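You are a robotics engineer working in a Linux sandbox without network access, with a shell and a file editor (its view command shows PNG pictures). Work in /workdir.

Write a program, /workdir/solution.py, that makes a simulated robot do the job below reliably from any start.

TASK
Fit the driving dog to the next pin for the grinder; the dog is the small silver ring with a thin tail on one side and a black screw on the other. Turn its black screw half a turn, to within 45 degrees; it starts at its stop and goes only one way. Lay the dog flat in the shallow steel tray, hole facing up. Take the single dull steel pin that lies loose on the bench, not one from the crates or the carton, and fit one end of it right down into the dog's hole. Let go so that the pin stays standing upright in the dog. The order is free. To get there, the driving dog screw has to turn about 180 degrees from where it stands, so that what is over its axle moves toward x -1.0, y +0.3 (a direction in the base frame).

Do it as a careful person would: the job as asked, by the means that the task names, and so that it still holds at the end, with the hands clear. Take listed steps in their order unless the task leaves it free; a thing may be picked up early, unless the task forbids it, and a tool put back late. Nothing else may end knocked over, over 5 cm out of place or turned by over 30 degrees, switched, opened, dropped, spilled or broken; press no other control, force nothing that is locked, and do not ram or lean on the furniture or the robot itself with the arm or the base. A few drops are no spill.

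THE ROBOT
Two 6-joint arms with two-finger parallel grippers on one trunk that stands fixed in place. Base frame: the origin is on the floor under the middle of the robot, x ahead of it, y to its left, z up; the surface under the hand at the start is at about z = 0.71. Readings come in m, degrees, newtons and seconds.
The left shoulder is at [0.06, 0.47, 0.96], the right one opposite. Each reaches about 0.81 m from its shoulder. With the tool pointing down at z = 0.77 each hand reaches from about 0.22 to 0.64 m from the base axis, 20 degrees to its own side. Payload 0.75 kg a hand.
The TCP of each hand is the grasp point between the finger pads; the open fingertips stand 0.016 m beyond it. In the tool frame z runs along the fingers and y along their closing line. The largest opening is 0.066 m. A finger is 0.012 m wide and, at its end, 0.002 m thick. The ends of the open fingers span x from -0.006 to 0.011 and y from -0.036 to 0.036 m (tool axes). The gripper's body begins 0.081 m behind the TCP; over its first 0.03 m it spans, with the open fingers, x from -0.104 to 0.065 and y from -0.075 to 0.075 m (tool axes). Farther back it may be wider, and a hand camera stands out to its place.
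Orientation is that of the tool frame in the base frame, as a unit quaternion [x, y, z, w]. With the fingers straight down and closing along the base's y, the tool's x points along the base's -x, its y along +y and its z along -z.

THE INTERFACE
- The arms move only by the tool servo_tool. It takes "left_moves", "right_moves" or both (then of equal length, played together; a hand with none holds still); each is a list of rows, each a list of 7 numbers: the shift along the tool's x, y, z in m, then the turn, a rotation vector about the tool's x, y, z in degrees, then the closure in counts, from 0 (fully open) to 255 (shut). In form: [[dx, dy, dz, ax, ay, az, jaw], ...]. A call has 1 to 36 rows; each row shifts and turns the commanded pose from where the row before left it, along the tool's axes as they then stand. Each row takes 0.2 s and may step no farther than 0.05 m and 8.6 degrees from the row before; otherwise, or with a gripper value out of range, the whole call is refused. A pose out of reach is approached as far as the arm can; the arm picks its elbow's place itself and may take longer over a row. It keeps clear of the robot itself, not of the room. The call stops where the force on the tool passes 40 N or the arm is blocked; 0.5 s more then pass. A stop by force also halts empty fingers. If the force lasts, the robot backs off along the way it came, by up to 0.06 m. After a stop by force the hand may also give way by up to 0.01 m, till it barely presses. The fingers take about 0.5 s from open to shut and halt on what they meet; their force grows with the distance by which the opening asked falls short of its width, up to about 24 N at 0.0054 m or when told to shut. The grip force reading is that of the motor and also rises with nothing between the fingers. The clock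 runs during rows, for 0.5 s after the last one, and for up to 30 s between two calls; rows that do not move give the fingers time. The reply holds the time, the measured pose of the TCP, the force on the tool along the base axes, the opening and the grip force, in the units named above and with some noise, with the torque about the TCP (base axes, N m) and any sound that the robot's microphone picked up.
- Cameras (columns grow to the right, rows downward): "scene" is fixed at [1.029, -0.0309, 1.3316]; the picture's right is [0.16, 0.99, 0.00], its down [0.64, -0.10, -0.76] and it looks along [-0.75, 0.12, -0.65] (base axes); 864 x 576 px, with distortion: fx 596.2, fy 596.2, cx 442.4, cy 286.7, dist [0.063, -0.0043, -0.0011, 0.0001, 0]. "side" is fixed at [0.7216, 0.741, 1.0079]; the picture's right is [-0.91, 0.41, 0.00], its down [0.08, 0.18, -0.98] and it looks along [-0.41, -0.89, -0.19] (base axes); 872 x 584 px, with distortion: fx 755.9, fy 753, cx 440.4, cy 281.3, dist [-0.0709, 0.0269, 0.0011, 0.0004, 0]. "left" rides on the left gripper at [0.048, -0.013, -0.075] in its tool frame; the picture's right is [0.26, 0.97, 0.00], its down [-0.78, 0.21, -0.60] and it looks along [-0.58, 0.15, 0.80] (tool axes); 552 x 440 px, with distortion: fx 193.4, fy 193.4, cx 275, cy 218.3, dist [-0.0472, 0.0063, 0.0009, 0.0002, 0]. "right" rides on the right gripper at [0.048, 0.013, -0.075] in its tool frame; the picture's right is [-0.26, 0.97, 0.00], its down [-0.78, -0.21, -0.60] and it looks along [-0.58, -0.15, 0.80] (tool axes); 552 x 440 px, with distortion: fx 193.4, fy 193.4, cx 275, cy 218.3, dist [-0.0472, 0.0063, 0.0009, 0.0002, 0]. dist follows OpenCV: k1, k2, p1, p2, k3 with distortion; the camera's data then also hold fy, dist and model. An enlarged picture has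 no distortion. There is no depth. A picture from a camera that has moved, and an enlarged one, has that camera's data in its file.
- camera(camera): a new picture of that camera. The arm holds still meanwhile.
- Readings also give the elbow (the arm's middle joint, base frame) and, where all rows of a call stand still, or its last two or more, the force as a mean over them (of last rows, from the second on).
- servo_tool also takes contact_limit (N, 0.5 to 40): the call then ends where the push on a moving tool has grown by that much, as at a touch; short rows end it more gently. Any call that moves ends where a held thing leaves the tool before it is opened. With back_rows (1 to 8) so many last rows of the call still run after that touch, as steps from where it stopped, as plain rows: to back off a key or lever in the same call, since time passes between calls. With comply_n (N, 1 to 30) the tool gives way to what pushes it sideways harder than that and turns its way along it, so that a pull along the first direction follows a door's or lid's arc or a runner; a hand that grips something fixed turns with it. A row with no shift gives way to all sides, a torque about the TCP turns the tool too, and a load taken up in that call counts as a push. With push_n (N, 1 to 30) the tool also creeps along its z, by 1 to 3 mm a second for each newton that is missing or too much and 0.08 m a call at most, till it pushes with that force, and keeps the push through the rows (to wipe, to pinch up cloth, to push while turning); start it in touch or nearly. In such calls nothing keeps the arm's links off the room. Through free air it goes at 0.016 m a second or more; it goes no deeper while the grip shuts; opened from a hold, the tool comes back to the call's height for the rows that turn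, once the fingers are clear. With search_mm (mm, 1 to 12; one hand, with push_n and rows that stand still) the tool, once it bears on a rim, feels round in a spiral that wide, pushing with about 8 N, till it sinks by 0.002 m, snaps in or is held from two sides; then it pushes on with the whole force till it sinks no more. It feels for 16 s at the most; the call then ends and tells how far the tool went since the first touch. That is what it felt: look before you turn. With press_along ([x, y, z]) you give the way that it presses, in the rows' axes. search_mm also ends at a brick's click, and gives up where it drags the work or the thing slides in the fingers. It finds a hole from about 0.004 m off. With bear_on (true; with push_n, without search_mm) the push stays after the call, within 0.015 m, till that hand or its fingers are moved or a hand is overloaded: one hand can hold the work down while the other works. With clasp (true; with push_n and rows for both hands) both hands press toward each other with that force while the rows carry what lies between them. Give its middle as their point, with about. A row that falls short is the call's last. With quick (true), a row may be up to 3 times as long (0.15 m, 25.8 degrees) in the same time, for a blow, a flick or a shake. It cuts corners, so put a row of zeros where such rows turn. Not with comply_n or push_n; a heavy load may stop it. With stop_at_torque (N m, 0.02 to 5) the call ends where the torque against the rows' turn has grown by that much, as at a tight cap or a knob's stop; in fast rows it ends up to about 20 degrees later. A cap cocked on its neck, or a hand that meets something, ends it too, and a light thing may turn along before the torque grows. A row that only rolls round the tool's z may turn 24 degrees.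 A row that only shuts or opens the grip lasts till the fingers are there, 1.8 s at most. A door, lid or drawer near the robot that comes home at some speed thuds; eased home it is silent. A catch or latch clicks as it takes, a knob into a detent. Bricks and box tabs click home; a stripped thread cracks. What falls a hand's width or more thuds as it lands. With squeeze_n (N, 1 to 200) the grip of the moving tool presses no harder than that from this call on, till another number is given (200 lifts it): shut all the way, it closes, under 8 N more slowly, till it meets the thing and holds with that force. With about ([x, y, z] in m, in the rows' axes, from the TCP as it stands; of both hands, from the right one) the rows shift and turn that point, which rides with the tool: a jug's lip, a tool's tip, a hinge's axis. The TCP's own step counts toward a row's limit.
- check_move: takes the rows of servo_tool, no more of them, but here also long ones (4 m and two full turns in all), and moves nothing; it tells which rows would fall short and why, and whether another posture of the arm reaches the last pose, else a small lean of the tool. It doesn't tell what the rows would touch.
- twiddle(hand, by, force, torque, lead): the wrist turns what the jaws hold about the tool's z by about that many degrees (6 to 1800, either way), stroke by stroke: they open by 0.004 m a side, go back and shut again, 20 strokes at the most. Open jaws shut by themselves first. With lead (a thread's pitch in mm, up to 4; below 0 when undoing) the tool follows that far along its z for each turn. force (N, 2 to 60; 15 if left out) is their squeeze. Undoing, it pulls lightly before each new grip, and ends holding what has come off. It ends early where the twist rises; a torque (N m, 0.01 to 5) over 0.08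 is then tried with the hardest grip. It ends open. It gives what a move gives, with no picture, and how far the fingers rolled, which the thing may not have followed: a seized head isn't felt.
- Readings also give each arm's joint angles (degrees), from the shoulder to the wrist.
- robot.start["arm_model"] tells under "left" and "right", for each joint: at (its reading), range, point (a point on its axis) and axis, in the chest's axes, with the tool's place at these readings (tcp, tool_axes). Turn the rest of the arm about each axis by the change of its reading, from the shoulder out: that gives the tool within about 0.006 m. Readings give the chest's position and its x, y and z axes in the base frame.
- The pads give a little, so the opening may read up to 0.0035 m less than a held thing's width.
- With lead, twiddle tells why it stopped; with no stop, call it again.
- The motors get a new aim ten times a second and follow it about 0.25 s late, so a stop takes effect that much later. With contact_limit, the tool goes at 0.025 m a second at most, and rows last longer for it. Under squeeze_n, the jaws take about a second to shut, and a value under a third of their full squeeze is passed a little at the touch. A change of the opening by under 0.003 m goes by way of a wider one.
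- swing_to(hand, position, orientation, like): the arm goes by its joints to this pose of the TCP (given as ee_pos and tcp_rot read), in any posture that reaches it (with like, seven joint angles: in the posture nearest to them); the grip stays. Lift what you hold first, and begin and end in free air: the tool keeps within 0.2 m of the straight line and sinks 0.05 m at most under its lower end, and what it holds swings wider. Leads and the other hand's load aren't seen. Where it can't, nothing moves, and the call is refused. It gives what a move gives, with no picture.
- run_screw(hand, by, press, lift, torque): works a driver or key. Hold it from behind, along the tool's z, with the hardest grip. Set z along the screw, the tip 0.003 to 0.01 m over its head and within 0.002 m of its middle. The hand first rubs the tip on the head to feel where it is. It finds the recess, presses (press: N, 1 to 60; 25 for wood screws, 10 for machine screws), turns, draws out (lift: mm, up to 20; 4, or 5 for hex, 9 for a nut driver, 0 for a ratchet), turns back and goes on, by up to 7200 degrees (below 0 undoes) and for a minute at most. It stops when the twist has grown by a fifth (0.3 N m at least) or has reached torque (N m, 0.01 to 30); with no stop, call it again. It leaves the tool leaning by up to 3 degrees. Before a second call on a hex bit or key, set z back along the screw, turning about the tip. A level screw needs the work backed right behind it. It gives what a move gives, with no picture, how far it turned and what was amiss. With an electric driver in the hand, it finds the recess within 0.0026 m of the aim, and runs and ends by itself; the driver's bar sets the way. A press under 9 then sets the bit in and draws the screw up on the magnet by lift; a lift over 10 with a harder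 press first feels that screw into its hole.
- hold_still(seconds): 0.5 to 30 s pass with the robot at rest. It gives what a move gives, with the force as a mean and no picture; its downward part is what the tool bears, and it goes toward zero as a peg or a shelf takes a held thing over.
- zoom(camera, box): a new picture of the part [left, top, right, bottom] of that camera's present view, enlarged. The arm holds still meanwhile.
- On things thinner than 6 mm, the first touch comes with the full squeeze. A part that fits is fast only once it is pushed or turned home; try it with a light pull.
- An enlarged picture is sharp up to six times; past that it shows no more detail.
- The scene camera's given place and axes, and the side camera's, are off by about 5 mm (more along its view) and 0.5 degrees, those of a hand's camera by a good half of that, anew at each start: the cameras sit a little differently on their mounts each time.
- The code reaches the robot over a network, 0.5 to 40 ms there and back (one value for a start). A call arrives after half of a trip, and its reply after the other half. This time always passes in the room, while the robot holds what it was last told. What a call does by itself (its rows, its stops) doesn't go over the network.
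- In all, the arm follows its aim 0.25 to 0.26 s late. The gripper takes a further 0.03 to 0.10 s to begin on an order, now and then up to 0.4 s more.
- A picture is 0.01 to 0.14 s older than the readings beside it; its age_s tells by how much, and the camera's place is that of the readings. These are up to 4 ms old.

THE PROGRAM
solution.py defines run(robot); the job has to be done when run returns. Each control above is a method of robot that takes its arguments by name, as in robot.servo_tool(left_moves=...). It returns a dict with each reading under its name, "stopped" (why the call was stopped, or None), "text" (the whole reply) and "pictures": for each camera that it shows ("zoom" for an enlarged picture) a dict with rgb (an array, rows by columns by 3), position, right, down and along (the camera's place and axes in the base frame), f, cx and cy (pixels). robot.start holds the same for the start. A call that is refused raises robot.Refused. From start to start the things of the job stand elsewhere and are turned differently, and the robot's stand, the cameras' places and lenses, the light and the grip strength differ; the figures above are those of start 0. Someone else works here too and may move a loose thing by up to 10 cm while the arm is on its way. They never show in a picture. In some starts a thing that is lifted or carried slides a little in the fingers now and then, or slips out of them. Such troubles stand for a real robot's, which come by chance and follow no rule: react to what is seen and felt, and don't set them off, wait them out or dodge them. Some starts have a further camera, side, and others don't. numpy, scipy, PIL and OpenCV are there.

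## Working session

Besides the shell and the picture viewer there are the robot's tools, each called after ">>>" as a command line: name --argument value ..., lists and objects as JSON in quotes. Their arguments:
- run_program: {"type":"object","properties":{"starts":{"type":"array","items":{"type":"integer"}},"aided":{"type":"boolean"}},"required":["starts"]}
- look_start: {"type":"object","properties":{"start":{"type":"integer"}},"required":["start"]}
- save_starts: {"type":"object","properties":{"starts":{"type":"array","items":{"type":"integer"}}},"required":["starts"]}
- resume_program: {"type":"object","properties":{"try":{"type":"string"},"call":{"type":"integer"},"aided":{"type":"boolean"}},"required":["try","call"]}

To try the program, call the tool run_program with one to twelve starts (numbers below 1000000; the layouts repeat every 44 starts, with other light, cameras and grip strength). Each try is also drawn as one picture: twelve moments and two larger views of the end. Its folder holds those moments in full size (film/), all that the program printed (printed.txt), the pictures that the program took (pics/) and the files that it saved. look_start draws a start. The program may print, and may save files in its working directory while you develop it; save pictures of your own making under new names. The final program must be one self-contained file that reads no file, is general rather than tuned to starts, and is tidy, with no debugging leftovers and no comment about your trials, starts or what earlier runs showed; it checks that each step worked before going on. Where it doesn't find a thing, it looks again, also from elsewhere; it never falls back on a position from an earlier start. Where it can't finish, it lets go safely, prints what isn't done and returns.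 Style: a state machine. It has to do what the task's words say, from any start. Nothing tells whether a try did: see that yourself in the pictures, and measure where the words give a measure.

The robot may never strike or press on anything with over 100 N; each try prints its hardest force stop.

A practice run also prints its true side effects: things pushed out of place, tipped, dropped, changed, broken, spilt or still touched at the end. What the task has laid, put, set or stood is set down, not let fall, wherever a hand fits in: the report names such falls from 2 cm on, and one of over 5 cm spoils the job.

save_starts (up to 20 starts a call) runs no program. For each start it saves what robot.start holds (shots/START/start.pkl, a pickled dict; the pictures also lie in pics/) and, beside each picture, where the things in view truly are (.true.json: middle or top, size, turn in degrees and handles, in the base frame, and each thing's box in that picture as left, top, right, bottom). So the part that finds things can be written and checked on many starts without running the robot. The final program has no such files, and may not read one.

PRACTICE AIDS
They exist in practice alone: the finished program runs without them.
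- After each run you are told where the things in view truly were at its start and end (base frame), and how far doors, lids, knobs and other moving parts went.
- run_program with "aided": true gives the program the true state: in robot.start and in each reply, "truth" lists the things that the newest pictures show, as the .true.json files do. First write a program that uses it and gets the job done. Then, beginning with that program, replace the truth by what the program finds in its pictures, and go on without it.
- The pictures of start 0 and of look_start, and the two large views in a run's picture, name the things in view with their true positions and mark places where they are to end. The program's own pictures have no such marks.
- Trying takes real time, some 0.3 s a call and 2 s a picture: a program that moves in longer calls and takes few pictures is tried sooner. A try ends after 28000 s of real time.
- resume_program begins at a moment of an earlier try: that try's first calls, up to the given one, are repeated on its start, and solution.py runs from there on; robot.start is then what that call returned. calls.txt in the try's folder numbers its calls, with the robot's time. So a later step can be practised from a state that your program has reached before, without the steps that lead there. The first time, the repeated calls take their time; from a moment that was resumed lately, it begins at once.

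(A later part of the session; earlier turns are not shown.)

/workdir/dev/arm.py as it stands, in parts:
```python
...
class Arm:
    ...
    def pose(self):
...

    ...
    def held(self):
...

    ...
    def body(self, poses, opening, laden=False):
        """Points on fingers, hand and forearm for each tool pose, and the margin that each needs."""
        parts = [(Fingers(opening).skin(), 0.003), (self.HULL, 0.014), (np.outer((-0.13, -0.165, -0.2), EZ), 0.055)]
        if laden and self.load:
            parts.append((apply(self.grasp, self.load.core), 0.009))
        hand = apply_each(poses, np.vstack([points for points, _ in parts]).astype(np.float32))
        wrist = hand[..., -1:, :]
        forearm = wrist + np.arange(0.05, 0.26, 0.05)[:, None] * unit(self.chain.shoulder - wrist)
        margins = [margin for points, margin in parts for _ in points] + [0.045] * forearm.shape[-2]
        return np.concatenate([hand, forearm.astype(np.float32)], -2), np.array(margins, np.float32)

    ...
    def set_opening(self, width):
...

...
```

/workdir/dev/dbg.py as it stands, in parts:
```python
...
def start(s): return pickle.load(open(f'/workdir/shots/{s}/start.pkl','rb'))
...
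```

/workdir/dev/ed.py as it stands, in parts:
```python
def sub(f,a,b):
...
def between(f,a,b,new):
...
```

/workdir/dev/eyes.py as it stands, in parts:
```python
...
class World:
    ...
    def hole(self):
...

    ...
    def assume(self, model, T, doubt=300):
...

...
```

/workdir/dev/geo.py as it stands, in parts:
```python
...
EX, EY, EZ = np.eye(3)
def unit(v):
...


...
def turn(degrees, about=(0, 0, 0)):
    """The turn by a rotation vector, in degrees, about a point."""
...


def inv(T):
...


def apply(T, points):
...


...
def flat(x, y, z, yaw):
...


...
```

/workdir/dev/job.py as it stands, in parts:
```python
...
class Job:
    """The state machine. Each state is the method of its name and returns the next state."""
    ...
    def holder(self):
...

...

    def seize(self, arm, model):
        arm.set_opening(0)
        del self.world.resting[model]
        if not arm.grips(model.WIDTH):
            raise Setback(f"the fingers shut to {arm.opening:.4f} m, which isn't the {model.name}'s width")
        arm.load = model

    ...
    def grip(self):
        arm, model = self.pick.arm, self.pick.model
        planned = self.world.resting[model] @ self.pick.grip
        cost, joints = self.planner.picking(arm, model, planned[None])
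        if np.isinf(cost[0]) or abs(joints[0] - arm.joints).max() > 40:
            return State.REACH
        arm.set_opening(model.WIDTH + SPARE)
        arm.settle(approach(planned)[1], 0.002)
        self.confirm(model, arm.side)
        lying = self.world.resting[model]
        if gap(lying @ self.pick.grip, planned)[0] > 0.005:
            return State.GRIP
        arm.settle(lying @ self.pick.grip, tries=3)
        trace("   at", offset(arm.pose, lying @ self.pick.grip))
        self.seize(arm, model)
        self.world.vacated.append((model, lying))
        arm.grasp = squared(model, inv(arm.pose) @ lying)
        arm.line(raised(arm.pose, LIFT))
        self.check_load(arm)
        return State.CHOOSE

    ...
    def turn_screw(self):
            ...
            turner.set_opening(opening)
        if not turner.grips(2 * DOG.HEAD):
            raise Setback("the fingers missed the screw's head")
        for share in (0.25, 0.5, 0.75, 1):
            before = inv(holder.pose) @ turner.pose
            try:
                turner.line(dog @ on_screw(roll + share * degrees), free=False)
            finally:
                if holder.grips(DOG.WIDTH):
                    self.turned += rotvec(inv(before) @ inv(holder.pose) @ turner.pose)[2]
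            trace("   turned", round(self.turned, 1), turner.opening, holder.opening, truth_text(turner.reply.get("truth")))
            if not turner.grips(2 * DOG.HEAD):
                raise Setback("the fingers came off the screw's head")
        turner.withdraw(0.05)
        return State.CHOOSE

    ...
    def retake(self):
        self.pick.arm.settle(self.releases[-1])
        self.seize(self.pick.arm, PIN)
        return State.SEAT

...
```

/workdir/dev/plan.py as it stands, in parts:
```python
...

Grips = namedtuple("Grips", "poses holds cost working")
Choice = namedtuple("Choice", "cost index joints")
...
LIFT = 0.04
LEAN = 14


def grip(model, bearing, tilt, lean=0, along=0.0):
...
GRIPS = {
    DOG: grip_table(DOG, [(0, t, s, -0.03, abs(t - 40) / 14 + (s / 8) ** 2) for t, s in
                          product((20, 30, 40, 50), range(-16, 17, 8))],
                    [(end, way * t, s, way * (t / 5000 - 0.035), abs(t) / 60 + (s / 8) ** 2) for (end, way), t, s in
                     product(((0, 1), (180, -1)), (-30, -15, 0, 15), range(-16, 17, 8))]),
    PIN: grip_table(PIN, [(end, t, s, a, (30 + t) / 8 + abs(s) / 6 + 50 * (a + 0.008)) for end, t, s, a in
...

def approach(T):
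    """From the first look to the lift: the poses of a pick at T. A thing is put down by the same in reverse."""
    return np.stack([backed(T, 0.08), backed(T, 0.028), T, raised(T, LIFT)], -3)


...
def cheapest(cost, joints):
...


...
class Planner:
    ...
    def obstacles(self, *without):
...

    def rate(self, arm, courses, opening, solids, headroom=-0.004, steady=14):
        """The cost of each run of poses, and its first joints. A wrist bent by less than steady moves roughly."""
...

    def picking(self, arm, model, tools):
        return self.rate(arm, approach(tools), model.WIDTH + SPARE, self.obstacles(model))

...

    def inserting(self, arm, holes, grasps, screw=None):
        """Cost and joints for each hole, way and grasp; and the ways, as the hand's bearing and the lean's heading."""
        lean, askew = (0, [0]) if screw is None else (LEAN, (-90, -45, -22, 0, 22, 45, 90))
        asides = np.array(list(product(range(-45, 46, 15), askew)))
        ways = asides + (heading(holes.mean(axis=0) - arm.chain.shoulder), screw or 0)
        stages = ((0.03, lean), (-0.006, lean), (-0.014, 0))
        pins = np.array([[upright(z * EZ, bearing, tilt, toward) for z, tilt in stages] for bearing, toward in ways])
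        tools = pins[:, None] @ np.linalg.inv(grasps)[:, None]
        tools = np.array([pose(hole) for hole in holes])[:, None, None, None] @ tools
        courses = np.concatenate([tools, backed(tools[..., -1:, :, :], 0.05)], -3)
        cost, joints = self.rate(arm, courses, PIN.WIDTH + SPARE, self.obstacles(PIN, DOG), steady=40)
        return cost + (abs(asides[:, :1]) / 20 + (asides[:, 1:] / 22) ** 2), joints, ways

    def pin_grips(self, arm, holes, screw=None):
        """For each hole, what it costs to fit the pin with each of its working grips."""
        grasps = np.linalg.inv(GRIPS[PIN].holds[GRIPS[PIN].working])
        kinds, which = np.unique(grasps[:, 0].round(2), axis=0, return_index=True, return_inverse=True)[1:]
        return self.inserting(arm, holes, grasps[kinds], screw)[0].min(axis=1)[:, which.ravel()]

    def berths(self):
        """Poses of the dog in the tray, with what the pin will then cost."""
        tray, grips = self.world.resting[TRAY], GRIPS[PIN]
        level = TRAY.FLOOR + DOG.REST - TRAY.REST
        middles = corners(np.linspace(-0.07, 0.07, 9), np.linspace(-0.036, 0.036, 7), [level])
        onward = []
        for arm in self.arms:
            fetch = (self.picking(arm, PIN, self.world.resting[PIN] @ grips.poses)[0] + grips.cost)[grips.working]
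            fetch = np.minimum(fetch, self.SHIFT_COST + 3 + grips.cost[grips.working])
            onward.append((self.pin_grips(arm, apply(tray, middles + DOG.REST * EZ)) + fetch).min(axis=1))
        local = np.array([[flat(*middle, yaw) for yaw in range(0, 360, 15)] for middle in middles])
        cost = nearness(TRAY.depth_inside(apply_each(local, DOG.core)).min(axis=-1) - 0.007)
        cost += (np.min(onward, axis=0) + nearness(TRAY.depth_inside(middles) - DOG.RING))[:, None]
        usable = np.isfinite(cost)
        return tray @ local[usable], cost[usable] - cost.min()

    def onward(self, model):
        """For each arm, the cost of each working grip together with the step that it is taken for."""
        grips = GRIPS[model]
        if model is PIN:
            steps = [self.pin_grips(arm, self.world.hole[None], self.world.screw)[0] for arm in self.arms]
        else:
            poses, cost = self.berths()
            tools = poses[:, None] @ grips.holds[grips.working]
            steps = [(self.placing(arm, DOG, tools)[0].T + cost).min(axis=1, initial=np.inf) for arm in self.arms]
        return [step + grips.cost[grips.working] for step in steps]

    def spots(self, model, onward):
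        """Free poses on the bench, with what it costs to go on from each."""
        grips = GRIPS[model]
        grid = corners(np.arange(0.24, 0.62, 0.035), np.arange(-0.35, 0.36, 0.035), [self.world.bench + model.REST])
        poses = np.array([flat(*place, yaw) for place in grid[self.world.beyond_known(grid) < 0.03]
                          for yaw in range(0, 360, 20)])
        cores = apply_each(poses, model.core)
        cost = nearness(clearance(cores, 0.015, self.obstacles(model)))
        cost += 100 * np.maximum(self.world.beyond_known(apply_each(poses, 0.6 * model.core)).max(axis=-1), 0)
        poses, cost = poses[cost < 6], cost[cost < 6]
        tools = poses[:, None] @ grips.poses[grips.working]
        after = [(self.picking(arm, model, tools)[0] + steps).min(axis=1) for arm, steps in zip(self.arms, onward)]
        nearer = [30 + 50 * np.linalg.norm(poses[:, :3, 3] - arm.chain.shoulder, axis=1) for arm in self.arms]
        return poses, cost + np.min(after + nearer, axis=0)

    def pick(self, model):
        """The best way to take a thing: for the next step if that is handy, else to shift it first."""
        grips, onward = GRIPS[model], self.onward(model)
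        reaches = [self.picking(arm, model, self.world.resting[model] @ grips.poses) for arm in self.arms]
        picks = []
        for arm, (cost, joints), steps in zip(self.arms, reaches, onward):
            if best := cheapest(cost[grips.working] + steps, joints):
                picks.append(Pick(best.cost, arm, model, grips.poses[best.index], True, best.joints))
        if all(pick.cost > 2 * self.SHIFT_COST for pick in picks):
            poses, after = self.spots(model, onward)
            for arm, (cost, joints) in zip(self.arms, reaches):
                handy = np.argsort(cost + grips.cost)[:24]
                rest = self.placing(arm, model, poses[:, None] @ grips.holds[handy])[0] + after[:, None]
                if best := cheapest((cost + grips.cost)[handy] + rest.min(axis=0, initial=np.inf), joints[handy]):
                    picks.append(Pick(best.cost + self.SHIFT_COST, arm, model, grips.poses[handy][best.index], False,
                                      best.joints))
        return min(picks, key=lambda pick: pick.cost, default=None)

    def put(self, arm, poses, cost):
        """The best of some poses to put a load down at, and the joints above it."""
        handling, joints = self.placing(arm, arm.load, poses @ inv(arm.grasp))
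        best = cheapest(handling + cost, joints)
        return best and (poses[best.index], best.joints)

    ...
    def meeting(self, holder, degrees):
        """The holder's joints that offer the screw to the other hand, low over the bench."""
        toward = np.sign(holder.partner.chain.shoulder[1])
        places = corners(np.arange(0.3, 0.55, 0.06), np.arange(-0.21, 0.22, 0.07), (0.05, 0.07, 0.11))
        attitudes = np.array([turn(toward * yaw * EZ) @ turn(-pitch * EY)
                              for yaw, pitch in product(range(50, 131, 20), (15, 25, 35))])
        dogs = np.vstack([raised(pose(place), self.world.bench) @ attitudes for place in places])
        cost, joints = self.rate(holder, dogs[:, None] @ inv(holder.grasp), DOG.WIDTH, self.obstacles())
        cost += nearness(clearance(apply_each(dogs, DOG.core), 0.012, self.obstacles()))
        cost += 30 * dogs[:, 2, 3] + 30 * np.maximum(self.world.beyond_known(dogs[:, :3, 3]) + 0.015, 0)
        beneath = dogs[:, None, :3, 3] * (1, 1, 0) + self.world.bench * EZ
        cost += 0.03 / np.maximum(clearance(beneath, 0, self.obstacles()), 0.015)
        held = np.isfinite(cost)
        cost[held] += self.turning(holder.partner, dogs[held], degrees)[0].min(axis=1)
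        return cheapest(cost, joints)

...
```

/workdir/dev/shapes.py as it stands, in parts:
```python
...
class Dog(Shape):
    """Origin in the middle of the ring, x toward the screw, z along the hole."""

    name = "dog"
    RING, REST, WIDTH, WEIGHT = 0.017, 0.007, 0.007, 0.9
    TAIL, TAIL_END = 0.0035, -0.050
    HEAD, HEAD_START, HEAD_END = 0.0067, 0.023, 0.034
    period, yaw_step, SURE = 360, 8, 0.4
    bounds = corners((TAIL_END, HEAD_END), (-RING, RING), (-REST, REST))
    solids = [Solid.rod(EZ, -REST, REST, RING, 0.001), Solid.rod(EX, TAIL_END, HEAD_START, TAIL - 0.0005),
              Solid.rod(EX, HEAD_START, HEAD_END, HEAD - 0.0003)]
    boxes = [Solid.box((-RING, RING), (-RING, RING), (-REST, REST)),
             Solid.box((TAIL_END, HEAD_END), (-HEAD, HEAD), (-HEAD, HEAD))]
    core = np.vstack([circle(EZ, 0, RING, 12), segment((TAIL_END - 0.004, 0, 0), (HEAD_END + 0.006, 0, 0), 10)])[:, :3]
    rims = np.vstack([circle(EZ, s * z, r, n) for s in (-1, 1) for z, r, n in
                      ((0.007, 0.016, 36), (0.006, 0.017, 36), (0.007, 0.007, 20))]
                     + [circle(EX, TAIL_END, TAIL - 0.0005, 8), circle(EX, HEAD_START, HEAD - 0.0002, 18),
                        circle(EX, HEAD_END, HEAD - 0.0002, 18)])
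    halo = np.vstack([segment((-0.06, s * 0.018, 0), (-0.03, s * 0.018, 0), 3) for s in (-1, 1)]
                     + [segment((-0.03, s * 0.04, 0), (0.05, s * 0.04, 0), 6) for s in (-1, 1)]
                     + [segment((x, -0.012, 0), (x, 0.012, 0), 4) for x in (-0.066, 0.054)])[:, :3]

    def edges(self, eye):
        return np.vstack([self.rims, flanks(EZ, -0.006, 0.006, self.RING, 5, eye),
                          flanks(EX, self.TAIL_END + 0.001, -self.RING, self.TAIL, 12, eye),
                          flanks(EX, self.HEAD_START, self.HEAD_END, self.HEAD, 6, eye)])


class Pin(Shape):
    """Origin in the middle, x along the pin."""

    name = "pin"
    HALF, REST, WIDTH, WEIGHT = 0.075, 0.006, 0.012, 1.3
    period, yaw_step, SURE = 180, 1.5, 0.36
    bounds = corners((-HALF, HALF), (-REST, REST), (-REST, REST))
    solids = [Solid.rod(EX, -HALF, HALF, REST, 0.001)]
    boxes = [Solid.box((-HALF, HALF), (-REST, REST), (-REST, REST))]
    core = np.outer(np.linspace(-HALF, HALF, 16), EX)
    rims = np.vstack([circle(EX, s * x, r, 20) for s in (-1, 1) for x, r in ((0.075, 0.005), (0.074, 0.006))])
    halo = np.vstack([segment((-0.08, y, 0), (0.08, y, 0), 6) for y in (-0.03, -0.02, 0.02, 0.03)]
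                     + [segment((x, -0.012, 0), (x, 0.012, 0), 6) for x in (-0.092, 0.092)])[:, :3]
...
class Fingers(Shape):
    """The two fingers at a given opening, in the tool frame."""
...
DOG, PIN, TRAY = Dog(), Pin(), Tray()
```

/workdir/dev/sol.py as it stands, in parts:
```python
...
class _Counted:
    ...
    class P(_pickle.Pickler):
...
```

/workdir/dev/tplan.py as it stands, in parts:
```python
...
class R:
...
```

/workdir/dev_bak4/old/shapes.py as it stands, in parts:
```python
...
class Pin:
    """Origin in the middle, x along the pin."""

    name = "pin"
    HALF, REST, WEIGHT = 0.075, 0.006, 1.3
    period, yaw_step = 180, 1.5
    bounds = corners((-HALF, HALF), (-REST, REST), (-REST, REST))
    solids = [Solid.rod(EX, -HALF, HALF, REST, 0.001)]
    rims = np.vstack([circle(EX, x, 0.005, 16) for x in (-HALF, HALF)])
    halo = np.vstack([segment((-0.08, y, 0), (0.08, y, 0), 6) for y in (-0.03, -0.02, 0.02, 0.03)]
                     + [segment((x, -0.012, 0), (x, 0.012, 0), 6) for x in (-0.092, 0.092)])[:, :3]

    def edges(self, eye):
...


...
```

```bash
cd /workdir/dev; python3 - <<'EOF'
from ed import *
sub('arm.py','''unit(self.chain.shoulder - wrist)''','''unit(self.chain.shoulder + 0.08 * EZ - wrist)''')
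between('plan.py','Grips = namedtuple','def approach(','''Grips = namedtuple("Grips", "width poses holds cost")
Choice = namedtuple("Choice", "cost index joints")
Pick = namedtuple("Pick", "cost arm model grip width working joints")
SPARE = 0.01
LIFT = 0.04
LEAN = 14


def squared(model, grasp):
    """A thing's pose in the hand once the pads have rolled it square. The pin's +x end is on the camera's side."""
    x = grasp[:3, 0] * (np.sign(grasp[0, 0]) if model is PIN else 1)
    z = unit(np.cross(EY, x)) * np.sign(x[0])
    return pose(grasp[:3, 3], np.column_stack([x, np.cross(z, x), z]))


def grip_table(model, width, rows):
    """The tool's poses in a lying thing's frame, with the fingertips just off the ground; and the same once it is held."""
    poses, skin = [], Fingers(width + SPARE / 2).skin()
    for bearing, tilt, lean, along, _ in rows:
        T = turn(bearing * EZ) @ turn(lean * EX) @ turn((180 - tilt) * EY) @ pose((-0.0025, 0, -0.009))
        poses.append(pose((along, 0, 0.0012 - model.REST - apply(T, skin)[:, 2].min())) @ T)
    holds = [inv(squared(model, inv(T))) for T in poses]
    return Grips(width, np.array(poses), np.array(holds), np.array(rows)[:, -1])


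# Working grips suit the job's next step. The dog is held by its tail, as fingers that slide off its ring set it spinning.
WORKING = {
    DOG: grip_table(DOG, 2 * DOG.TAIL, [
        (0, tilt, lean, -0.03, abs(tilt - 40) / 14 + (lean / 8) ** 2)
        for tilt, lean in product((20, 30, 40, 50), range(-16, 17, 8))]),
    PIN: grip_table(PIN, 2 * PIN.REST, [
        (end, tilt, lean, way * along, (30 + tilt) / 8 + abs(lean) / 6 + 50 * (along + 0.008))
        for (end, way), tilt, lean, along in product(ENDS, (-30, -22, -15), range(-16, 17, 8), (-0.008, 0.01, 0.025))]),
}
SHIFTING = {
    DOG: [grip_table(DOG, 2 * DOG.TAIL, [
        (end, way * tilt, lean, tilt / 5000 - 0.035, abs(tilt) / 60 + (lean / 8) ** 2)
        for (end, way), tilt, lean in product(ENDS, (-30, -15, 0, 15), range(-16, 17, 8))]),
          grip_table(DOG, 2 * DOG.RING, [
        (end + aside, tilt, 0, 0, 8 + abs(aside) / 30 + abs(tilt - 20) / 40)
        for end, aside, tilt in product((0, 180), range(-30, 31, 15), (-20, 0, 15, 30, 45, 55))])],
    PIN: [grip_table(PIN, 2 * PIN.REST, [
        (end, tilt, lean, along, abs(tilt) / 60 + (lean / 8) ** 2 + (along / 0.019) ** 2)
        for end, tilt, lean, along in product((0, 180), (-30, -15, 0, 15, 30, 45, 55), range(-24, 25, 8), (-0.05, -0.025, 0, 0.025, 0.05))])],
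}


''')
sub('plan.py','LEAN = 14\n','LEAN = 14\nENDS = ((0, 1), (180, -1))\n')
between('plan.py','    def picking(','    def inserting(','''    def picking(self, arm, model, width, tools):
        return self.rate(arm, approach(tools), width + SPARE, self.obstacles(model))

    def placing(self, arm, model, width, tools):
        return self.rate(arm, approach(tools)[..., ::-1, :, :], width + SPARE, self.obstacles(model))

    def fetching(self, arm, model, grips):
        """Cost and joints of each grip on a thing where it lies."""
        cost, joints = self.picking(arm, model, grips.width, self.world.resting[model] @ grips.poses)
        return cost + grips.cost, joints

''')
sub('plan.py','courses, PIN.WIDTH + SPARE,','courses, WORKING[PIN].width + SPARE,')
sub('plan.py','np.linalg.inv(GRIPS[PIN].holds[GRIPS[PIN].working])','np.linalg.inv(WORKING[PIN].holds)')
sub('plan.py','self.world.resting[TRAY], GRIPS[PIN]','self.world.resting[TRAY], WORKING[PIN]')
sub('plan.py','''            fetch = (self.picking(arm, PIN, self.world.resting[PIN] @ grips.poses)[0] + grips.cost)[grips.working]
            fetch = np.minimum(fetch, self.SHIFT_COST + 3 + grips.cost[grips.working])
''','''            fetch = np.minimum(self.fetching(arm, PIN, grips)[0], self.SHIFT_COST + 3 + grips.cost)
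''')
between('plan.py','    def onward(','    def spots(','''    def onward(self, model):
        """For each arm and working grip, the cost of the step that the thing is taken for."""
        if model is PIN:
            return [self.pin_grips(arm, self.world.hole[None], self.world.screw)[0] for arm in self.arms]
        (poses, cost), grips = self.berths(), WORKING[DOG]
        laying = [self.placing(arm, DOG, grips.width, poses[:, None] @ grips.holds)[0] for arm in self.arms]
        return (laying + cost[:, None]).min(axis=1, initial=np.inf)

''')
sub('plan.py','''        grips = GRIPS[model]
        grid =''','''        grips = WORKING[model]
        grid =''')
sub('plan.py','''        tools = poses[:, None] @ grips.poses[grips.working]
        after = [(self.picking(arm, model, tools)[0] + steps).min(axis=1) for arm, steps in zip(self.arms, onward)]
''','''        after = [(self.picking(arm, model, grips.width, poses[:, None] @ grips.poses)[0] + grips.cost + steps).min(axis=1)
                 for arm, steps in zip(self.arms, onward)]
''')
between('plan.py','    def pick(self','    def put(','''    def pick(self, model):
        """The best way to take a thing: for the next step if that is handy, else to shift it first."""
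        grips, onward, picks = WORKING[model], self.onward(model), []
        for arm, steps in zip(self.arms, onward):
            cost, joints = self.fetching(arm, model, grips)
            if best := cheapest(cost + steps, joints):
                picks.append(Pick(best.cost, arm, model, grips.poses[best.index], grips.width, True, best.joints))
        if all(pick.cost > 2 * self.SHIFT_COST for pick in picks):
            poses, after = self.spots(model, onward)
            for arm, grips in product(self.arms, [grips] + SHIFTING[model]):
                cost, joints = self.fetching(arm, model, grips)
                for k in np.argsort(cost)[:min(12, np.isfinite(cost).sum())]:
                    rest = self.placing(arm, model, grips.width, poses @ grips.holds[k])[0] + after
                    total = cost[k] + self.SHIFT_COST + rest.min(initial=np.inf)
                    picks.append(Pick(total, arm, model, grips.poses[k], grips.width, False, joints[k]))
        return min((pick for pick in picks if np.isfinite(pick.cost)), key=lambda pick: pick.cost, default=None)

''')
sub('plan.py','self.placing(arm, arm.load, poses @ inv(arm.grasp))','self.placing(arm, arm.load, arm.opening, poses @ inv(arm.grasp))')
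sub('plan.py','inv(holder.grasp), DOG.WIDTH,','inv(holder.grasp), holder.opening,')
sub('shapes.py','RING, REST, WIDTH, WEIGHT = 0.017, 0.007, 0.007, 0.9','RING, REST, WEIGHT = 0.017, 0.007, 0.9')
sub('shapes.py','HALF, REST, WIDTH, WEIGHT = 0.075, 0.006, 0.012, 1.3','HALF, REST, WEIGHT = 0.075, 0.006, 1.3')
sub('job.py','''    def seize(self, arm, model):
        arm.set_opening(0)''','''    def seize(self):
        arm, model = self.pick.arm, self.pick.model
        arm.set_opening(0)''')
sub('job.py','arm.grips(model.WIDTH)','arm.grips(self.pick.width)')
sub('job.py','self.seize(arm, model)','self.seize()')
sub('job.py','self.seize(self.pick.arm, PIN)','self.seize()')
sub('job.py','arm.set_opening(model.WIDTH + SPARE)','arm.set_opening(self.pick.width + SPARE)')
sub('job.py','self.planner.picking(arm, model, planned[None])','self.planner.picking(arm, model, self.pick.width, planned[None])')
sub('job.py','holder.grips(DOG.WIDTH)','holder.grips(self.pick.width)')
EOF
grep -n "WIDTH\|GRIPS" geo.py kin.py shapes.py vision.py arm.py eyes.py plan.py job.py; python3 build.py; cat > t35.py <<'EOF'
from tplan import *
r=R(); r.start=start(0); J=Job(r); W=J.world; P=J.planner; W.bins=[]
for m in (DOG,PIN):
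    print(m.name)
    for x in np.arange(0.22,0.72,0.04):
        row=''
        for y in np.arange(0,0.36,0.05):
            c=0
            for yaw in range(0,360,15):
                W.assume(m,flat(x,y,.71+m.REST,yaw))
                c+=all(np.isinf(P.fetching(a,m,g)[0]).all() for a in P.arms for g in [WORKING[m]]+SHIFTING[m])
            row+=f'{c:3d}'
        print(f'{x:.2f}',row)
EOF
python3 t35.py
```

```text
dog
0.22   2  2  2  5  4  4  5  5
0.26   0  0  0  0  0  0  0  0
0.30   0  0  0  0  0  0  0  0
0.34   0  0  0  0  0  0  0  0
0.38   0  0  0  0  0  0  0  0
0.42   0  0  0  0  0  0  0  0
0.46   0  0  0  0  0  0  0  0
0.50   0  0  0  0  0  0  0  0
0.54   0  0  0  0  0  0  0  0
0.58   0  3  0  0  0  0  0  0
0.62  16 12  6  2  0  0  0  0
0.66  24 20 13  6  4  0  0  0
0.70  24 24 24 19  8  6  6  4
pin
0.22   2  2  2  2  2  2  2  2
0.26   0  0  0  0  0  0  0  0
0.30   0  0  0  0  0  0  0  0
0.34   0  0  0  0  0  0  0  0
0.38   0  0  0  0  0  0  0  0
0.42   0  0  0  0  0  0  0  0
0.46   0  0  0  0  0  0  0  0
0.50   0  0  0  0  0  0  0  0
0.54   0  0  0  0  0  0  0  0
0.58   0  0  0  0  0  0  0  0
0.62   2  8  2  0  0  0  0  0
0.66  24 12  8  4  0  0  0  0
0.70  24 24 14 10  8  4  0  4
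```

```bash
cd /workdir; python3 - <<'EOF'
import re,glob,numpy as np
for f in sorted(glob.glob('runs/0[34]*/out.txt')):
    last={}
    for l in open(f):
        if l.startswith('=='):
            cur={k:np.array(eval(v)) for k,v in re.findall(r"'(\w+)': (\[[^]]*\])",l)}
            for k in cur:
                if k in last and np.linalg.norm((cur[k]-last[k])[:2])>20: print(f.split('/')[1],l.split()[1],k,last[k][[0,1,3]],cur[k][[0,1,3]])
                last[k]=cur[k]
        if ' pick ' in l: what=l.split()[2]
        if l.startswith('   at '): last.pop(what,None)
EOF
```

```text
038_start12 CHOOSE pin [ 236. -189.   83.] [594. -62.  84.]
038_start12 CHOOSE pin [594. -62.  84.] [ 239. -187.   82.]
038_start12 CHOOSE pin [ 239. -187.   82.] [ 698. -220.   90.]
038_start12 CHOOSE pin [ 698. -220.   90.] [733. 144.  90.]
038_start12 CHOOSE pin [733. 144.  90.] [404. -29.  85.]
038_start12 CHOOSE pin [404. -29.  85.] [588. -21.  86.]
038_start12 CHOOSE pin [588. -21.  86.] [ 513. -442.   90.]
045_start12 CHOOSE dog [312.   0.  80.] [266. -27.  43.]
045_start12 CHOOSE pin [ 243. -191.   83.] [ 699. -207.   89.]
045_start12 CHOOSE pin [ 699. -207.   89.] [ 236. -191.   83.]
045_start12 CHOOSE pin [ 238. -191.   83.] [ 579. -485.   90.]
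045_start12 CHOOSE pin [ 579. -485.   90.] [ 525. -424.   90.]
045_start12 CHOOSE pin [ 525. -424.   90.] [ 701. -205.   90.]
045_start12 CHOOSE pin [ 701. -205.   90.] [218.  76.  89.]
045_start12 CHOOSE pin [218.  76.  89.] [ 518. -443.   90.]
045_start15 CHOOSE pin [ 473. -495.   90.] [ 355. -255.   29.]
045_start21 CHOOSE dog [423.  60. 106.] [373.  -2.  65.]
045_start22 CHOOSE dog [297. -29. -36.] [ 388.  -21. -125.]
045_start24 CHOOSE pin [ 392. -273.   77.] [ 745. -336.   91.]
045_start24 CHOOSE pin [ 745. -336.   91.] [ 389. -269.   81.]
045_start26 CHOOSE dog [404.  36.  57.] [352. -11.  46.]
046_start27 CHOOSE dog [ 322. -142.  -12.] [ 357. -107.  -78.]
046_start33 CHOOSE dog [452.  80. -96.] [ 527.   63. -179.]
046_start35 CHOOSE dog [269. -49.  93.] [361. -48. 171.]
046_start38 CHOOSE dog [419.  47.  82.] [339.  -7.  45.]
048_start90 CHOOSE dog [ 394.  123. -134.] [ 439.  190. -128.]
```

```bash
cd /workdir/dev; ls; wc -l *.py | tail -40; cat plan.py
```

```text
__pycache__
arm.py
arm0.py
build.py
ck.py
dbg.py
devtools.py
ds.py
ed.py
exp1.py
exp10.py
exp2.py
exp3.py
exp4.py
exp5.py
exp6.py
exp7.py
exp8.py
exp9.py
eyes.py
geo.py
head.txt
job.py
kin.py
o0
o1
old
p.txt
p0.txt
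p1.txt
p_ring.txt
pl.sh
plan.py
r25.pkl
shapes.py
sol.py
sol_old.py
t1.py
t10.py
t11.py
t12.py
t13.py
t14.py
t15.py
t16.py
t17.py
t18.py
t19.py
t2.py
t20.py
t21.py
t22.py
t23.py
t24.py
t25.py
t26.py
t27.py
t28.py
t29.py
t3.py
t30.py
t31.py
t32.py
t33.py
t34.py
t35.py
t4.py
t5.py
t6.py
t7.py
t8.py
t9.py
tplan.py
vision.py
vw.py
  1795 sol_old.py
    16 t1.py
     7 t10.py
    13 t11.py
    34 t12.py
    28 t13.py
    12 t14.py
    24 t15.py
    17 t16.py
    18 t17.py
     7 t18.py
    14 t19.py
    25 t2.py
    10 t20.py
     6 t21.py
    10 t22.py
    13 t23.py
    22 t24.py
    12 t25.py
     9 t26.py
    11 t27.py
    16 t28.py
    17 t29.py
    18 t3.py
    14 t30.py
    28 t31.py
    24 t32.py
    15 t33.py
    13 t34.py
    13 t35.py
    16 t4.py
    24 t5.py
    25 t6.py
    17 t7.py
    15 t8.py
    11 t9.py
    64 tplan.py
   239 vision.py
    12 vw.py
  6807 total
from eyes import *
from itertools import product

# --------------------------------------------------------------------------- planning

Grips = namedtuple("Grips", "width poses holds cost")
Choice = namedtuple("Choice", "cost index joints")
Pick = namedtuple("Pick", "cost arm model grip width working joints")
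SPARE = 0.01
LIFT = 0.04
LEAN = 14
ENDS = ((0, 1), (180, -1))


def squared(model, grasp):
    """A thing's pose in the hand once the pads have rolled it square. The pin's +x end is on the camera's side."""
    x = grasp[:3, 0] * (np.sign(grasp[0, 0]) if model is PIN else 1)
    z = unit(np.cross(EY, x)) * np.sign(x[0])
    return pose(grasp[:3, 3], np.column_stack([x, np.cross(z, x), z]))


def grip_table(model, width, rows):
    """The tool's poses in a lying thing's frame, with the fingertips just off the ground; and the same once it is held."""
    poses, skin = [], Fingers(width + SPARE / 2).skin()
    for bearing, tilt, lean, along, _ in rows:
        T = turn(bearing * EZ) @ turn(lean * EX) @ turn((180 - tilt) * EY) @ pose((-0.0025, 0, -0.009))
        poses.append(pose((along, 0, 0.0012 - model.REST - apply(T, skin)[:, 2].min())) @ T)
    holds = [inv(squared(model, inv(T))) for T in poses]
    return Grips(width, np.array(poses), np.array(holds), np.array(rows)[:, -1])


# Working grips suit the job's next step. The dog is held by its tail, as fingers that slide off its ring set it spinning.
WORKING = {
    DOG: grip_table(DOG, 2 * DOG.TAIL, [
        (0, tilt, lean, -0.03, abs(tilt - 40) / 14 + (lean / 8) ** 2)
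        for tilt, lean in product((20, 30, 40, 50), range(-16, 17, 8))]),
    PIN: grip_table(PIN, 2 * PIN.REST, [
        (end, tilt, lean, way * along, (30 + tilt) / 8 + abs(lean) / 6 + 50 * (along + 0.008))
        for (end, way), tilt, lean, along in product(ENDS, (-30, -22, -15), range(-16, 17, 8), (-0.008, 0.01, 0.025))]),
}
SHIFTING = {
    DOG: [grip_table(DOG, 2 * DOG.TAIL, [
        (end, way * tilt, lean, tilt / 5000 - 0.035, abs(tilt) / 60 + (lean / 8) ** 2)
        for (end, way), tilt, lean in product(ENDS, (-30, -15, 0, 15), range(-16, 17, 8))]),
          grip_table(DOG, 2 * DOG.RING, [
        (end + aside, tilt, 0, 0, 8 + abs(aside) / 30 + abs(tilt - 20) / 40)
        for end, aside, tilt in product((0, 180), range(-30, 31, 15), (-20, 0, 15, 30, 45, 55))])],
    PIN: [grip_table(PIN, 2 * PIN.REST, [
        (end, tilt, lean, along, abs(tilt) / 60 + (lean / 8) ** 2 + (along / 0.019) ** 2)
        for end, tilt, lean, along in product((0, 180), (-30, -15, 0, 15, 30, 45, 55), range(-24, 25, 8), (-0.05, -0.025, 0, 0.025, 0.05))])],
}


def approach(T):
    """From the first look to the lift: the poses of a pick at T. A thing is put down by the same in reverse."""
    return np.stack([backed(T, 0.08), backed(T, 0.028), T, raised(T, LIFT)], -3)


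def on_screw(roll, back=0.0):
    """The tool's pose on the screw's head, in the dog's frame."""
    return pose((0.0405 + back, 0, 0)) @ turn(-90 * EY) @ turn((180 + roll) * EZ) @ pose((-0.0028, 0, 0))


def upright(foot, bearing, lean=0, toward=0):
    """The pin standing on its +x end, for a hand that comes along a bearing. Its top may lean toward a heading."""
    return flat(*foot, toward) @ turn(lean * EY) @ flat(0, 0, PIN.HALF, bearing + 180 - toward) @ turn(90 * EY)


def cheapest(cost, joints):
    if cost.size and np.isfinite(cost.min()):
        index = np.unravel_index(cost.argmin(), cost.shape)
        return Choice(cost[index], index, joints[index])
    return None


def clearance(points, margins, solids):
    """For each set of points, how far beyond their margins they stay from the boxes."""
    planes = np.array([solid.planes for solid in solids], np.float32).swapaxes(0, 1)
    sets = points.reshape(-1, *points.shape[-2:]).astype(np.float32)
    least = np.empty(len(sets))
    for first in range(0, len(sets), 200):
        part = sets[first:first + 200]
        distance = (planes[..., :3] @ part.reshape(-1, 3).T + planes[..., 3:]).max(axis=0).min(axis=0)
        least[first:first + 200] = (distance.reshape(part.shape[:2]) - margins).min(axis=1)
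    return least.reshape(points.shape[:-2])


def nearness(room):
    return np.where(room > 0, 0.01 / (abs(room) + 0.005), np.inf)


class Planner:
    """Chooses among sampled grips, places and ways by reach and clearance. What can't be done costs infinitely."""

    BASE_PLATE = Solid.box((-0.3, STAND_FRONT), (-0.62, 0.62), (0.74, 0.84))
    SHIFT_COST = 8

    def __init__(self, arms, world):
        self.arms, self.world = list(arms.values()), world
        self.variety, self.dice = 0, np.random.default_rng(0)

    def obstacles(self, *without):
        return [self.BASE_PLATE] + self.world.bins + self.world.boxes(*without)

    def rate(self, arm, courses, opening, solids, headroom=-0.004, steady=14):
        """The cost of each run of poses, and its first joints. A wrist bent by less than steady moves roughly."""
        joints = arm.chain.inverse(courses)
        room = arm.chain.room(joints).min(axis=-2)
        bend = abs(joints[..., 4]).min(axis=-2)
        smooth = abs(np.diff(joints, axis=-3)).max(axis=(-3, -1), initial=0) < 60
        first = joints[..., 0, :, :]
        both = 10 / np.maximum(room, 1) + (steady / np.maximum(bend, 1)) ** 2
        both += abs(first - arm.joints).sum(axis=-1) / 300 + self.variety * self.dice.random(both.shape)
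        both[(room < 1.5) | (bend < 5) | ~smooth] = np.inf
        cost = both.min(axis=-1)
        reached = np.isfinite(cost)
        points, margins = arm.body(courses[reached].astype(np.float32), opening)
        grounded = (points[..., 2] - margins).min(axis=(-2, -1)) < self.world.bench + headroom
        cost[reached] += np.where(grounded, np.inf, nearness(clearance(points, margins, solids).min(axis=-1)))
        return cost, np.where((both[..., 0] <= both[..., 1])[..., None], first[..., 0, :], first[..., 1, :])

    def picking(self, arm, model, width, tools):
        return self.rate(arm, approach(tools), width + SPARE, self.obstacles(model))

    def placing(self, arm, model, width, tools):
        return self.rate(arm, approach(tools)[..., ::-1, :, :], width + SPARE, self.obstacles(model))

    def fetching(self, arm, model, grips):
        """Cost and joints of each grip on a thing where it lies."""
        cost, joints = self.picking(arm, model, grips.width, self.world.resting[model] @ grips.poses)
        return cost + grips.cost, joints

    def inserting(self, arm, holes, grasps, screw=None):
        """Cost and joints for each hole, way and grasp; and the ways, as the hand's bearing and the lean's heading."""
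        lean, askew = (0, [0]) if screw is None else (LEAN, (-90, -45, -22, 0, 22, 45, 90))
        asides = np.array(list(product(range(-45, 46, 15), askew)))
        ways = asides + (heading(holes.mean(axis=0) - arm.chain.shoulder), screw or 0)
        stages = ((0.03, lean), (-0.006, lean), (-0.014, 0))
        pins = np.array([[upright(z * EZ, bearing, tilt, toward) for z, tilt in stages] for bearing, toward in ways])
        tools = pins[:, None] @ np.linalg.inv(grasps)[:, None]
        tools = np.array([pose(hole) for hole in holes])[:, None, None, None] @ tools
        courses = np.concatenate([tools, backed(tools[..., -1:, :, :], 0.05)], -3)
        cost, joints = self.rate(arm, courses, WORKING[PIN].width + SPARE, self.obstacles(PIN, DOG), steady=40)
        return cost + (abs(asides[:, :1]) / 20 + (asides[:, 1:] / 22) ** 2), joints, ways

    def pin_grips(self, arm, holes, screw=None):
        """For each hole, what it costs to fit the pin with each of its working grips."""
        grasps = np.linalg.inv(WORKING[PIN].holds)
        kinds, which = np.unique(grasps[:, 0].round(2), axis=0, return_index=True, return_inverse=True)[1:]
        return self.inserting(arm, holes, grasps[kinds], screw)[0].min(axis=1)[:, which.ravel()]

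    def berths(self):
        """Poses of the dog in the tray, with what the pin will then cost."""
        tray, grips = self.world.resting[TRAY], WORKING[PIN]
        level = TRAY.FLOOR + DOG.REST - TRAY.REST
        middles = corners(np.linspace(-0.07, 0.07, 9), np.linspace(-0.036, 0.036, 7), [level])
        onward = []
        for arm in self.arms:
            fetch = np.minimum(self.fetching(arm, PIN, grips)[0], self.SHIFT_COST + 3 + grips.cost)
            onward.append((self.pin_grips(arm, apply(tray, middles + DOG.REST * EZ)) + fetch).min(axis=1))
        local = np.array([[flat(*middle, yaw) for yaw in range(0, 360, 15)] for middle in middles])
        cost = nearness(TRAY.depth_inside(apply_each(local, DOG.core)).min(axis=-1) - 0.007)
        cost += (np.min(onward, axis=0) + nearness(TRAY.depth_inside(middles) - DOG.RING))[:, None]
        usable = np.isfinite(cost)
        return tray @ local[usable], cost[usable] - cost.min()

    def onward(self, model):
        """For each arm and working grip, the cost of the step that the thing is taken for."""
        if model is PIN:
            return [self.pin_grips(arm, self.world.hole[None], self.world.screw)[0] for arm in self.arms]
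        (poses, cost), grips = self.berths(), WORKING[DOG]
        laying = [self.placing(arm, DOG, grips.width, poses[:, None] @ grips.holds)[0] for arm in self.arms]
        return (laying + cost[:, None]).min(axis=1, initial=np.inf)

    def spots(self, model, onward):
        """Free poses on the bench, with what it costs to go on from each."""
        grips = WORKING[model]
        grid = corners(np.arange(0.24, 0.62, 0.035), np.arange(-0.35, 0.36, 0.035), [self.world.bench + model.REST])
        poses = np.array([flat(*place, yaw) for place in grid[self.world.beyond_known(grid) < 0.03]
                          for yaw in range(0, 360, 20)])
        cores = apply_each(poses, model.core)
        cost = nearness(clearance(cores, 0.015, self.obstacles(model)))
        cost += 100 * np.maximum(self.world.beyond_known(apply_each(poses, 0.6 * model.core)).max(axis=-1), 0)
        poses, cost = poses[cost < 6], cost[cost < 6]
        after = [(self.picking(arm, model, grips.width, poses[:, None] @ grips.poses)[0] + grips.cost + steps).min(axis=1)
                 for arm, steps in zip(self.arms, onward)]
        nearer = [30 + 50 * np.linalg.norm(poses[:, :3, 3] - arm.chain.shoulder, axis=1) for arm in self.arms]
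        return poses, cost + np.min(after + nearer, axis=0)

    def pick(self, model):
        """The best way to take a thing: for the next step if that is handy, else to shift it first."""
        grips, onward, picks = WORKING[model], self.onward(model), []
        for arm, steps in zip(self.arms, onward):
            cost, joints = self.fetching(arm, model, grips)
            if best := cheapest(cost + steps, joints):
                picks.append(Pick(best.cost, arm, model, grips.poses[best.index], grips.width, True, best.joints))
        if all(pick.cost > 2 * self.SHIFT_COST for pick in picks):
            poses, after = self.spots(model, onward)
            for arm, grips in product(self.arms, [grips] + SHIFTING[model]):
                cost, joints = self.fetching(arm, model, grips)
                for k in np.argsort(cost)[:min(12, np.isfinite(cost).sum())]:
                    rest = self.placing(arm, model, grips.width, poses @ grips.holds[k])[0] + after
                    total = cost[k] + self.SHIFT_COST + rest.min(initial=np.inf)
                    picks.append(Pick(total, arm, model, grips.poses[k], grips.width, False, joints[k]))
        return min((pick for pick in picks if np.isfinite(pick.cost)), key=lambda pick: pick.cost, default=None)

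    def put(self, arm, poses, cost):
        """The best of some poses to put a load down at, and the joints above it."""
        handling, joints = self.placing(arm, arm.load, arm.opening, poses @ inv(arm.grasp))
        best = cheapest(handling + cost, joints)
        return best and (poses[best.index], best.joints)

    def turning(self, arm, dogs, degrees):
        """Cost and joints of turning the screw for each pose of the dog and each first roll; and those rolls."""
        rolls = np.arange(-130, -49, 20)
        local = np.array([[on_screw(roll + 90, 0.06), on_screw(roll + 45, 0.02)]
                          + [on_screw(roll + s * degrees) for s in np.linspace(0, 1, 5)] for roll in rolls])
        cost, joints = self.rate(arm, dogs[:, None, None] @ local, 0.035, self.obstacles(), 0.003)
        return cost + abs(rolls + 90) / 60, joints, rolls

    def meeting(self, holder, degrees):
        """The holder's joints that offer the screw to the other hand, low over the bench."""
        toward = np.sign(holder.partner.chain.shoulder[1])
        places = corners(np.arange(0.3, 0.55, 0.06), np.arange(-0.21, 0.22, 0.07), (0.05, 0.07, 0.11))
        attitudes = np.array([turn(toward * yaw * EZ) @ turn(-pitch * EY)
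                              for yaw, pitch in product(range(50, 131, 20), (15, 25, 35))])
        dogs = np.vstack([raised(pose(place), self.world.bench) @ attitudes for place in places])
        cost, joints = self.rate(holder, dogs[:, None] @ inv(holder.grasp), holder.opening, self.obstacles())
        cost += nearness(clearance(apply_each(dogs, DOG.core), 0.012, self.obstacles()))
        cost += 30 * dogs[:, 2, 3] + 30 * np.maximum(self.world.beyond_known(dogs[:, :3, 3]) + 0.015, 0)
        beneath = dogs[:, None, :3, 3] * (1, 1, 0) + self.world.bench * EZ
        cost += 0.03 / np.maximum(clearance(beneath, 0, self.obstacles()), 0.015)
        held = np.isfinite(cost)
        cost[held] += self.turning(holder.partner, dogs[held], degrees)[0].min(axis=1)
        return cheapest(cost, joints)

    def viewpoint(self, arm, target, elevation):
        """Joints from which a hand's camera looks down on a point, from its own side."""
        rows = np.array(list(product(range(-30, 31, 15), (-8, 0, 8), (5, 18, 30), np.arange(0.22, 0.56, 0.04))))
        bearing = heading(target - arm.chain.shoulder)
        tools = np.array([backed(flat(*target, bearing + aside) @ turn((90 + elevation + steeper) * EY), distance)
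                          @ turn(squint * EY) @ pose(-arm.mount[:3, 3]) for aside, steeper, squint, distance in rows])
        keep_off = [Solid.box((-0.06, 0.06), (-0.06, 0.06), (0, 0.2)).moved(flat(*target, bearing)),
                    Solid.box((0, 1), (-0.02, 0.02), (-0.02, 0.02)).moved(
                        pose(target + 0.03 * EZ) @ swing(EX, self.world.scene[:3, 3] - target))]
        cost, joints = self.rate(arm, tools[:, None], WIDEST, self.obstacles() + arm.partner.boxes() + keep_off, 0.06)
        cost += 5 * sum(box.hides(target, (tools @ arm.mount)[:, :3, 3]) for box in arm.partner.boxes())
        return cheapest(cost + abs(rows) @ (0.02, 0.03, 0, 5), joints)

    @staticmethod
    def ways(arm, goal):
        """Runs of joint stations to a goal: first those that lead the tool straightest, last those that rise first."""
        phase = np.linspace(0, np.pi, int(abs(goal - arm.joints).max() / 6) + 8)
        for haste in (1, 1.4):
            shares = np.clip((1 - haste * np.cos(phase)) / 2, 0, 1)
            plain = arm.joints + np.outer(shares, goal - arm.joints)
            swung = np.array([arm.chain.forward(q)[:3, 3] for q in plain])
            straight = swung[0] + np.outer(shares, swung[-1] - swung[0])
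            detours = [slack * (swung - straight) + height * np.outer(np.sin(phase), EZ)
                       for slack, height in product((0, 0.5, 1), (0, 0.025, 0.05, 0.09, 0.15, 0.25))]
            for detour in sorted(detours, key=lambda detour: np.linalg.norm(detour, axis=1).max()):
                yield np.array([arm.chain.carry(place, q) for place, q in zip(straight + detour, plain)])

    def route(self, arm, goal):
        """The first way to a goal that keeps well clear of everything, or failing that, just clear."""
        solids = self.obstacles() + arm.partner.boxes()
        for ample in (0.02, 0.003):
            for stations in self.ways(arm, goal):
                checked = np.insert(stations, range(1, len(stations)), (stations[1:] + stations[:-1]) / 2, axis=0)
                points, margins = arm.body(np.array([arm.chain.forward(q) for q in checked]), arm.opening, laden=True)
                rooms = (clearance(points, margins, solids), (points[..., 2] - margins).min(axis=1) - self.world.bench,
                         arm.chain.room(checked) / 100)
                if all(room.min() > min(ample, room[0], room[-1]) - 0.003 for room in rooms):
                    return stations[1:]
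        raise Setback(f"no clear way for the {arm.side} arm")
```

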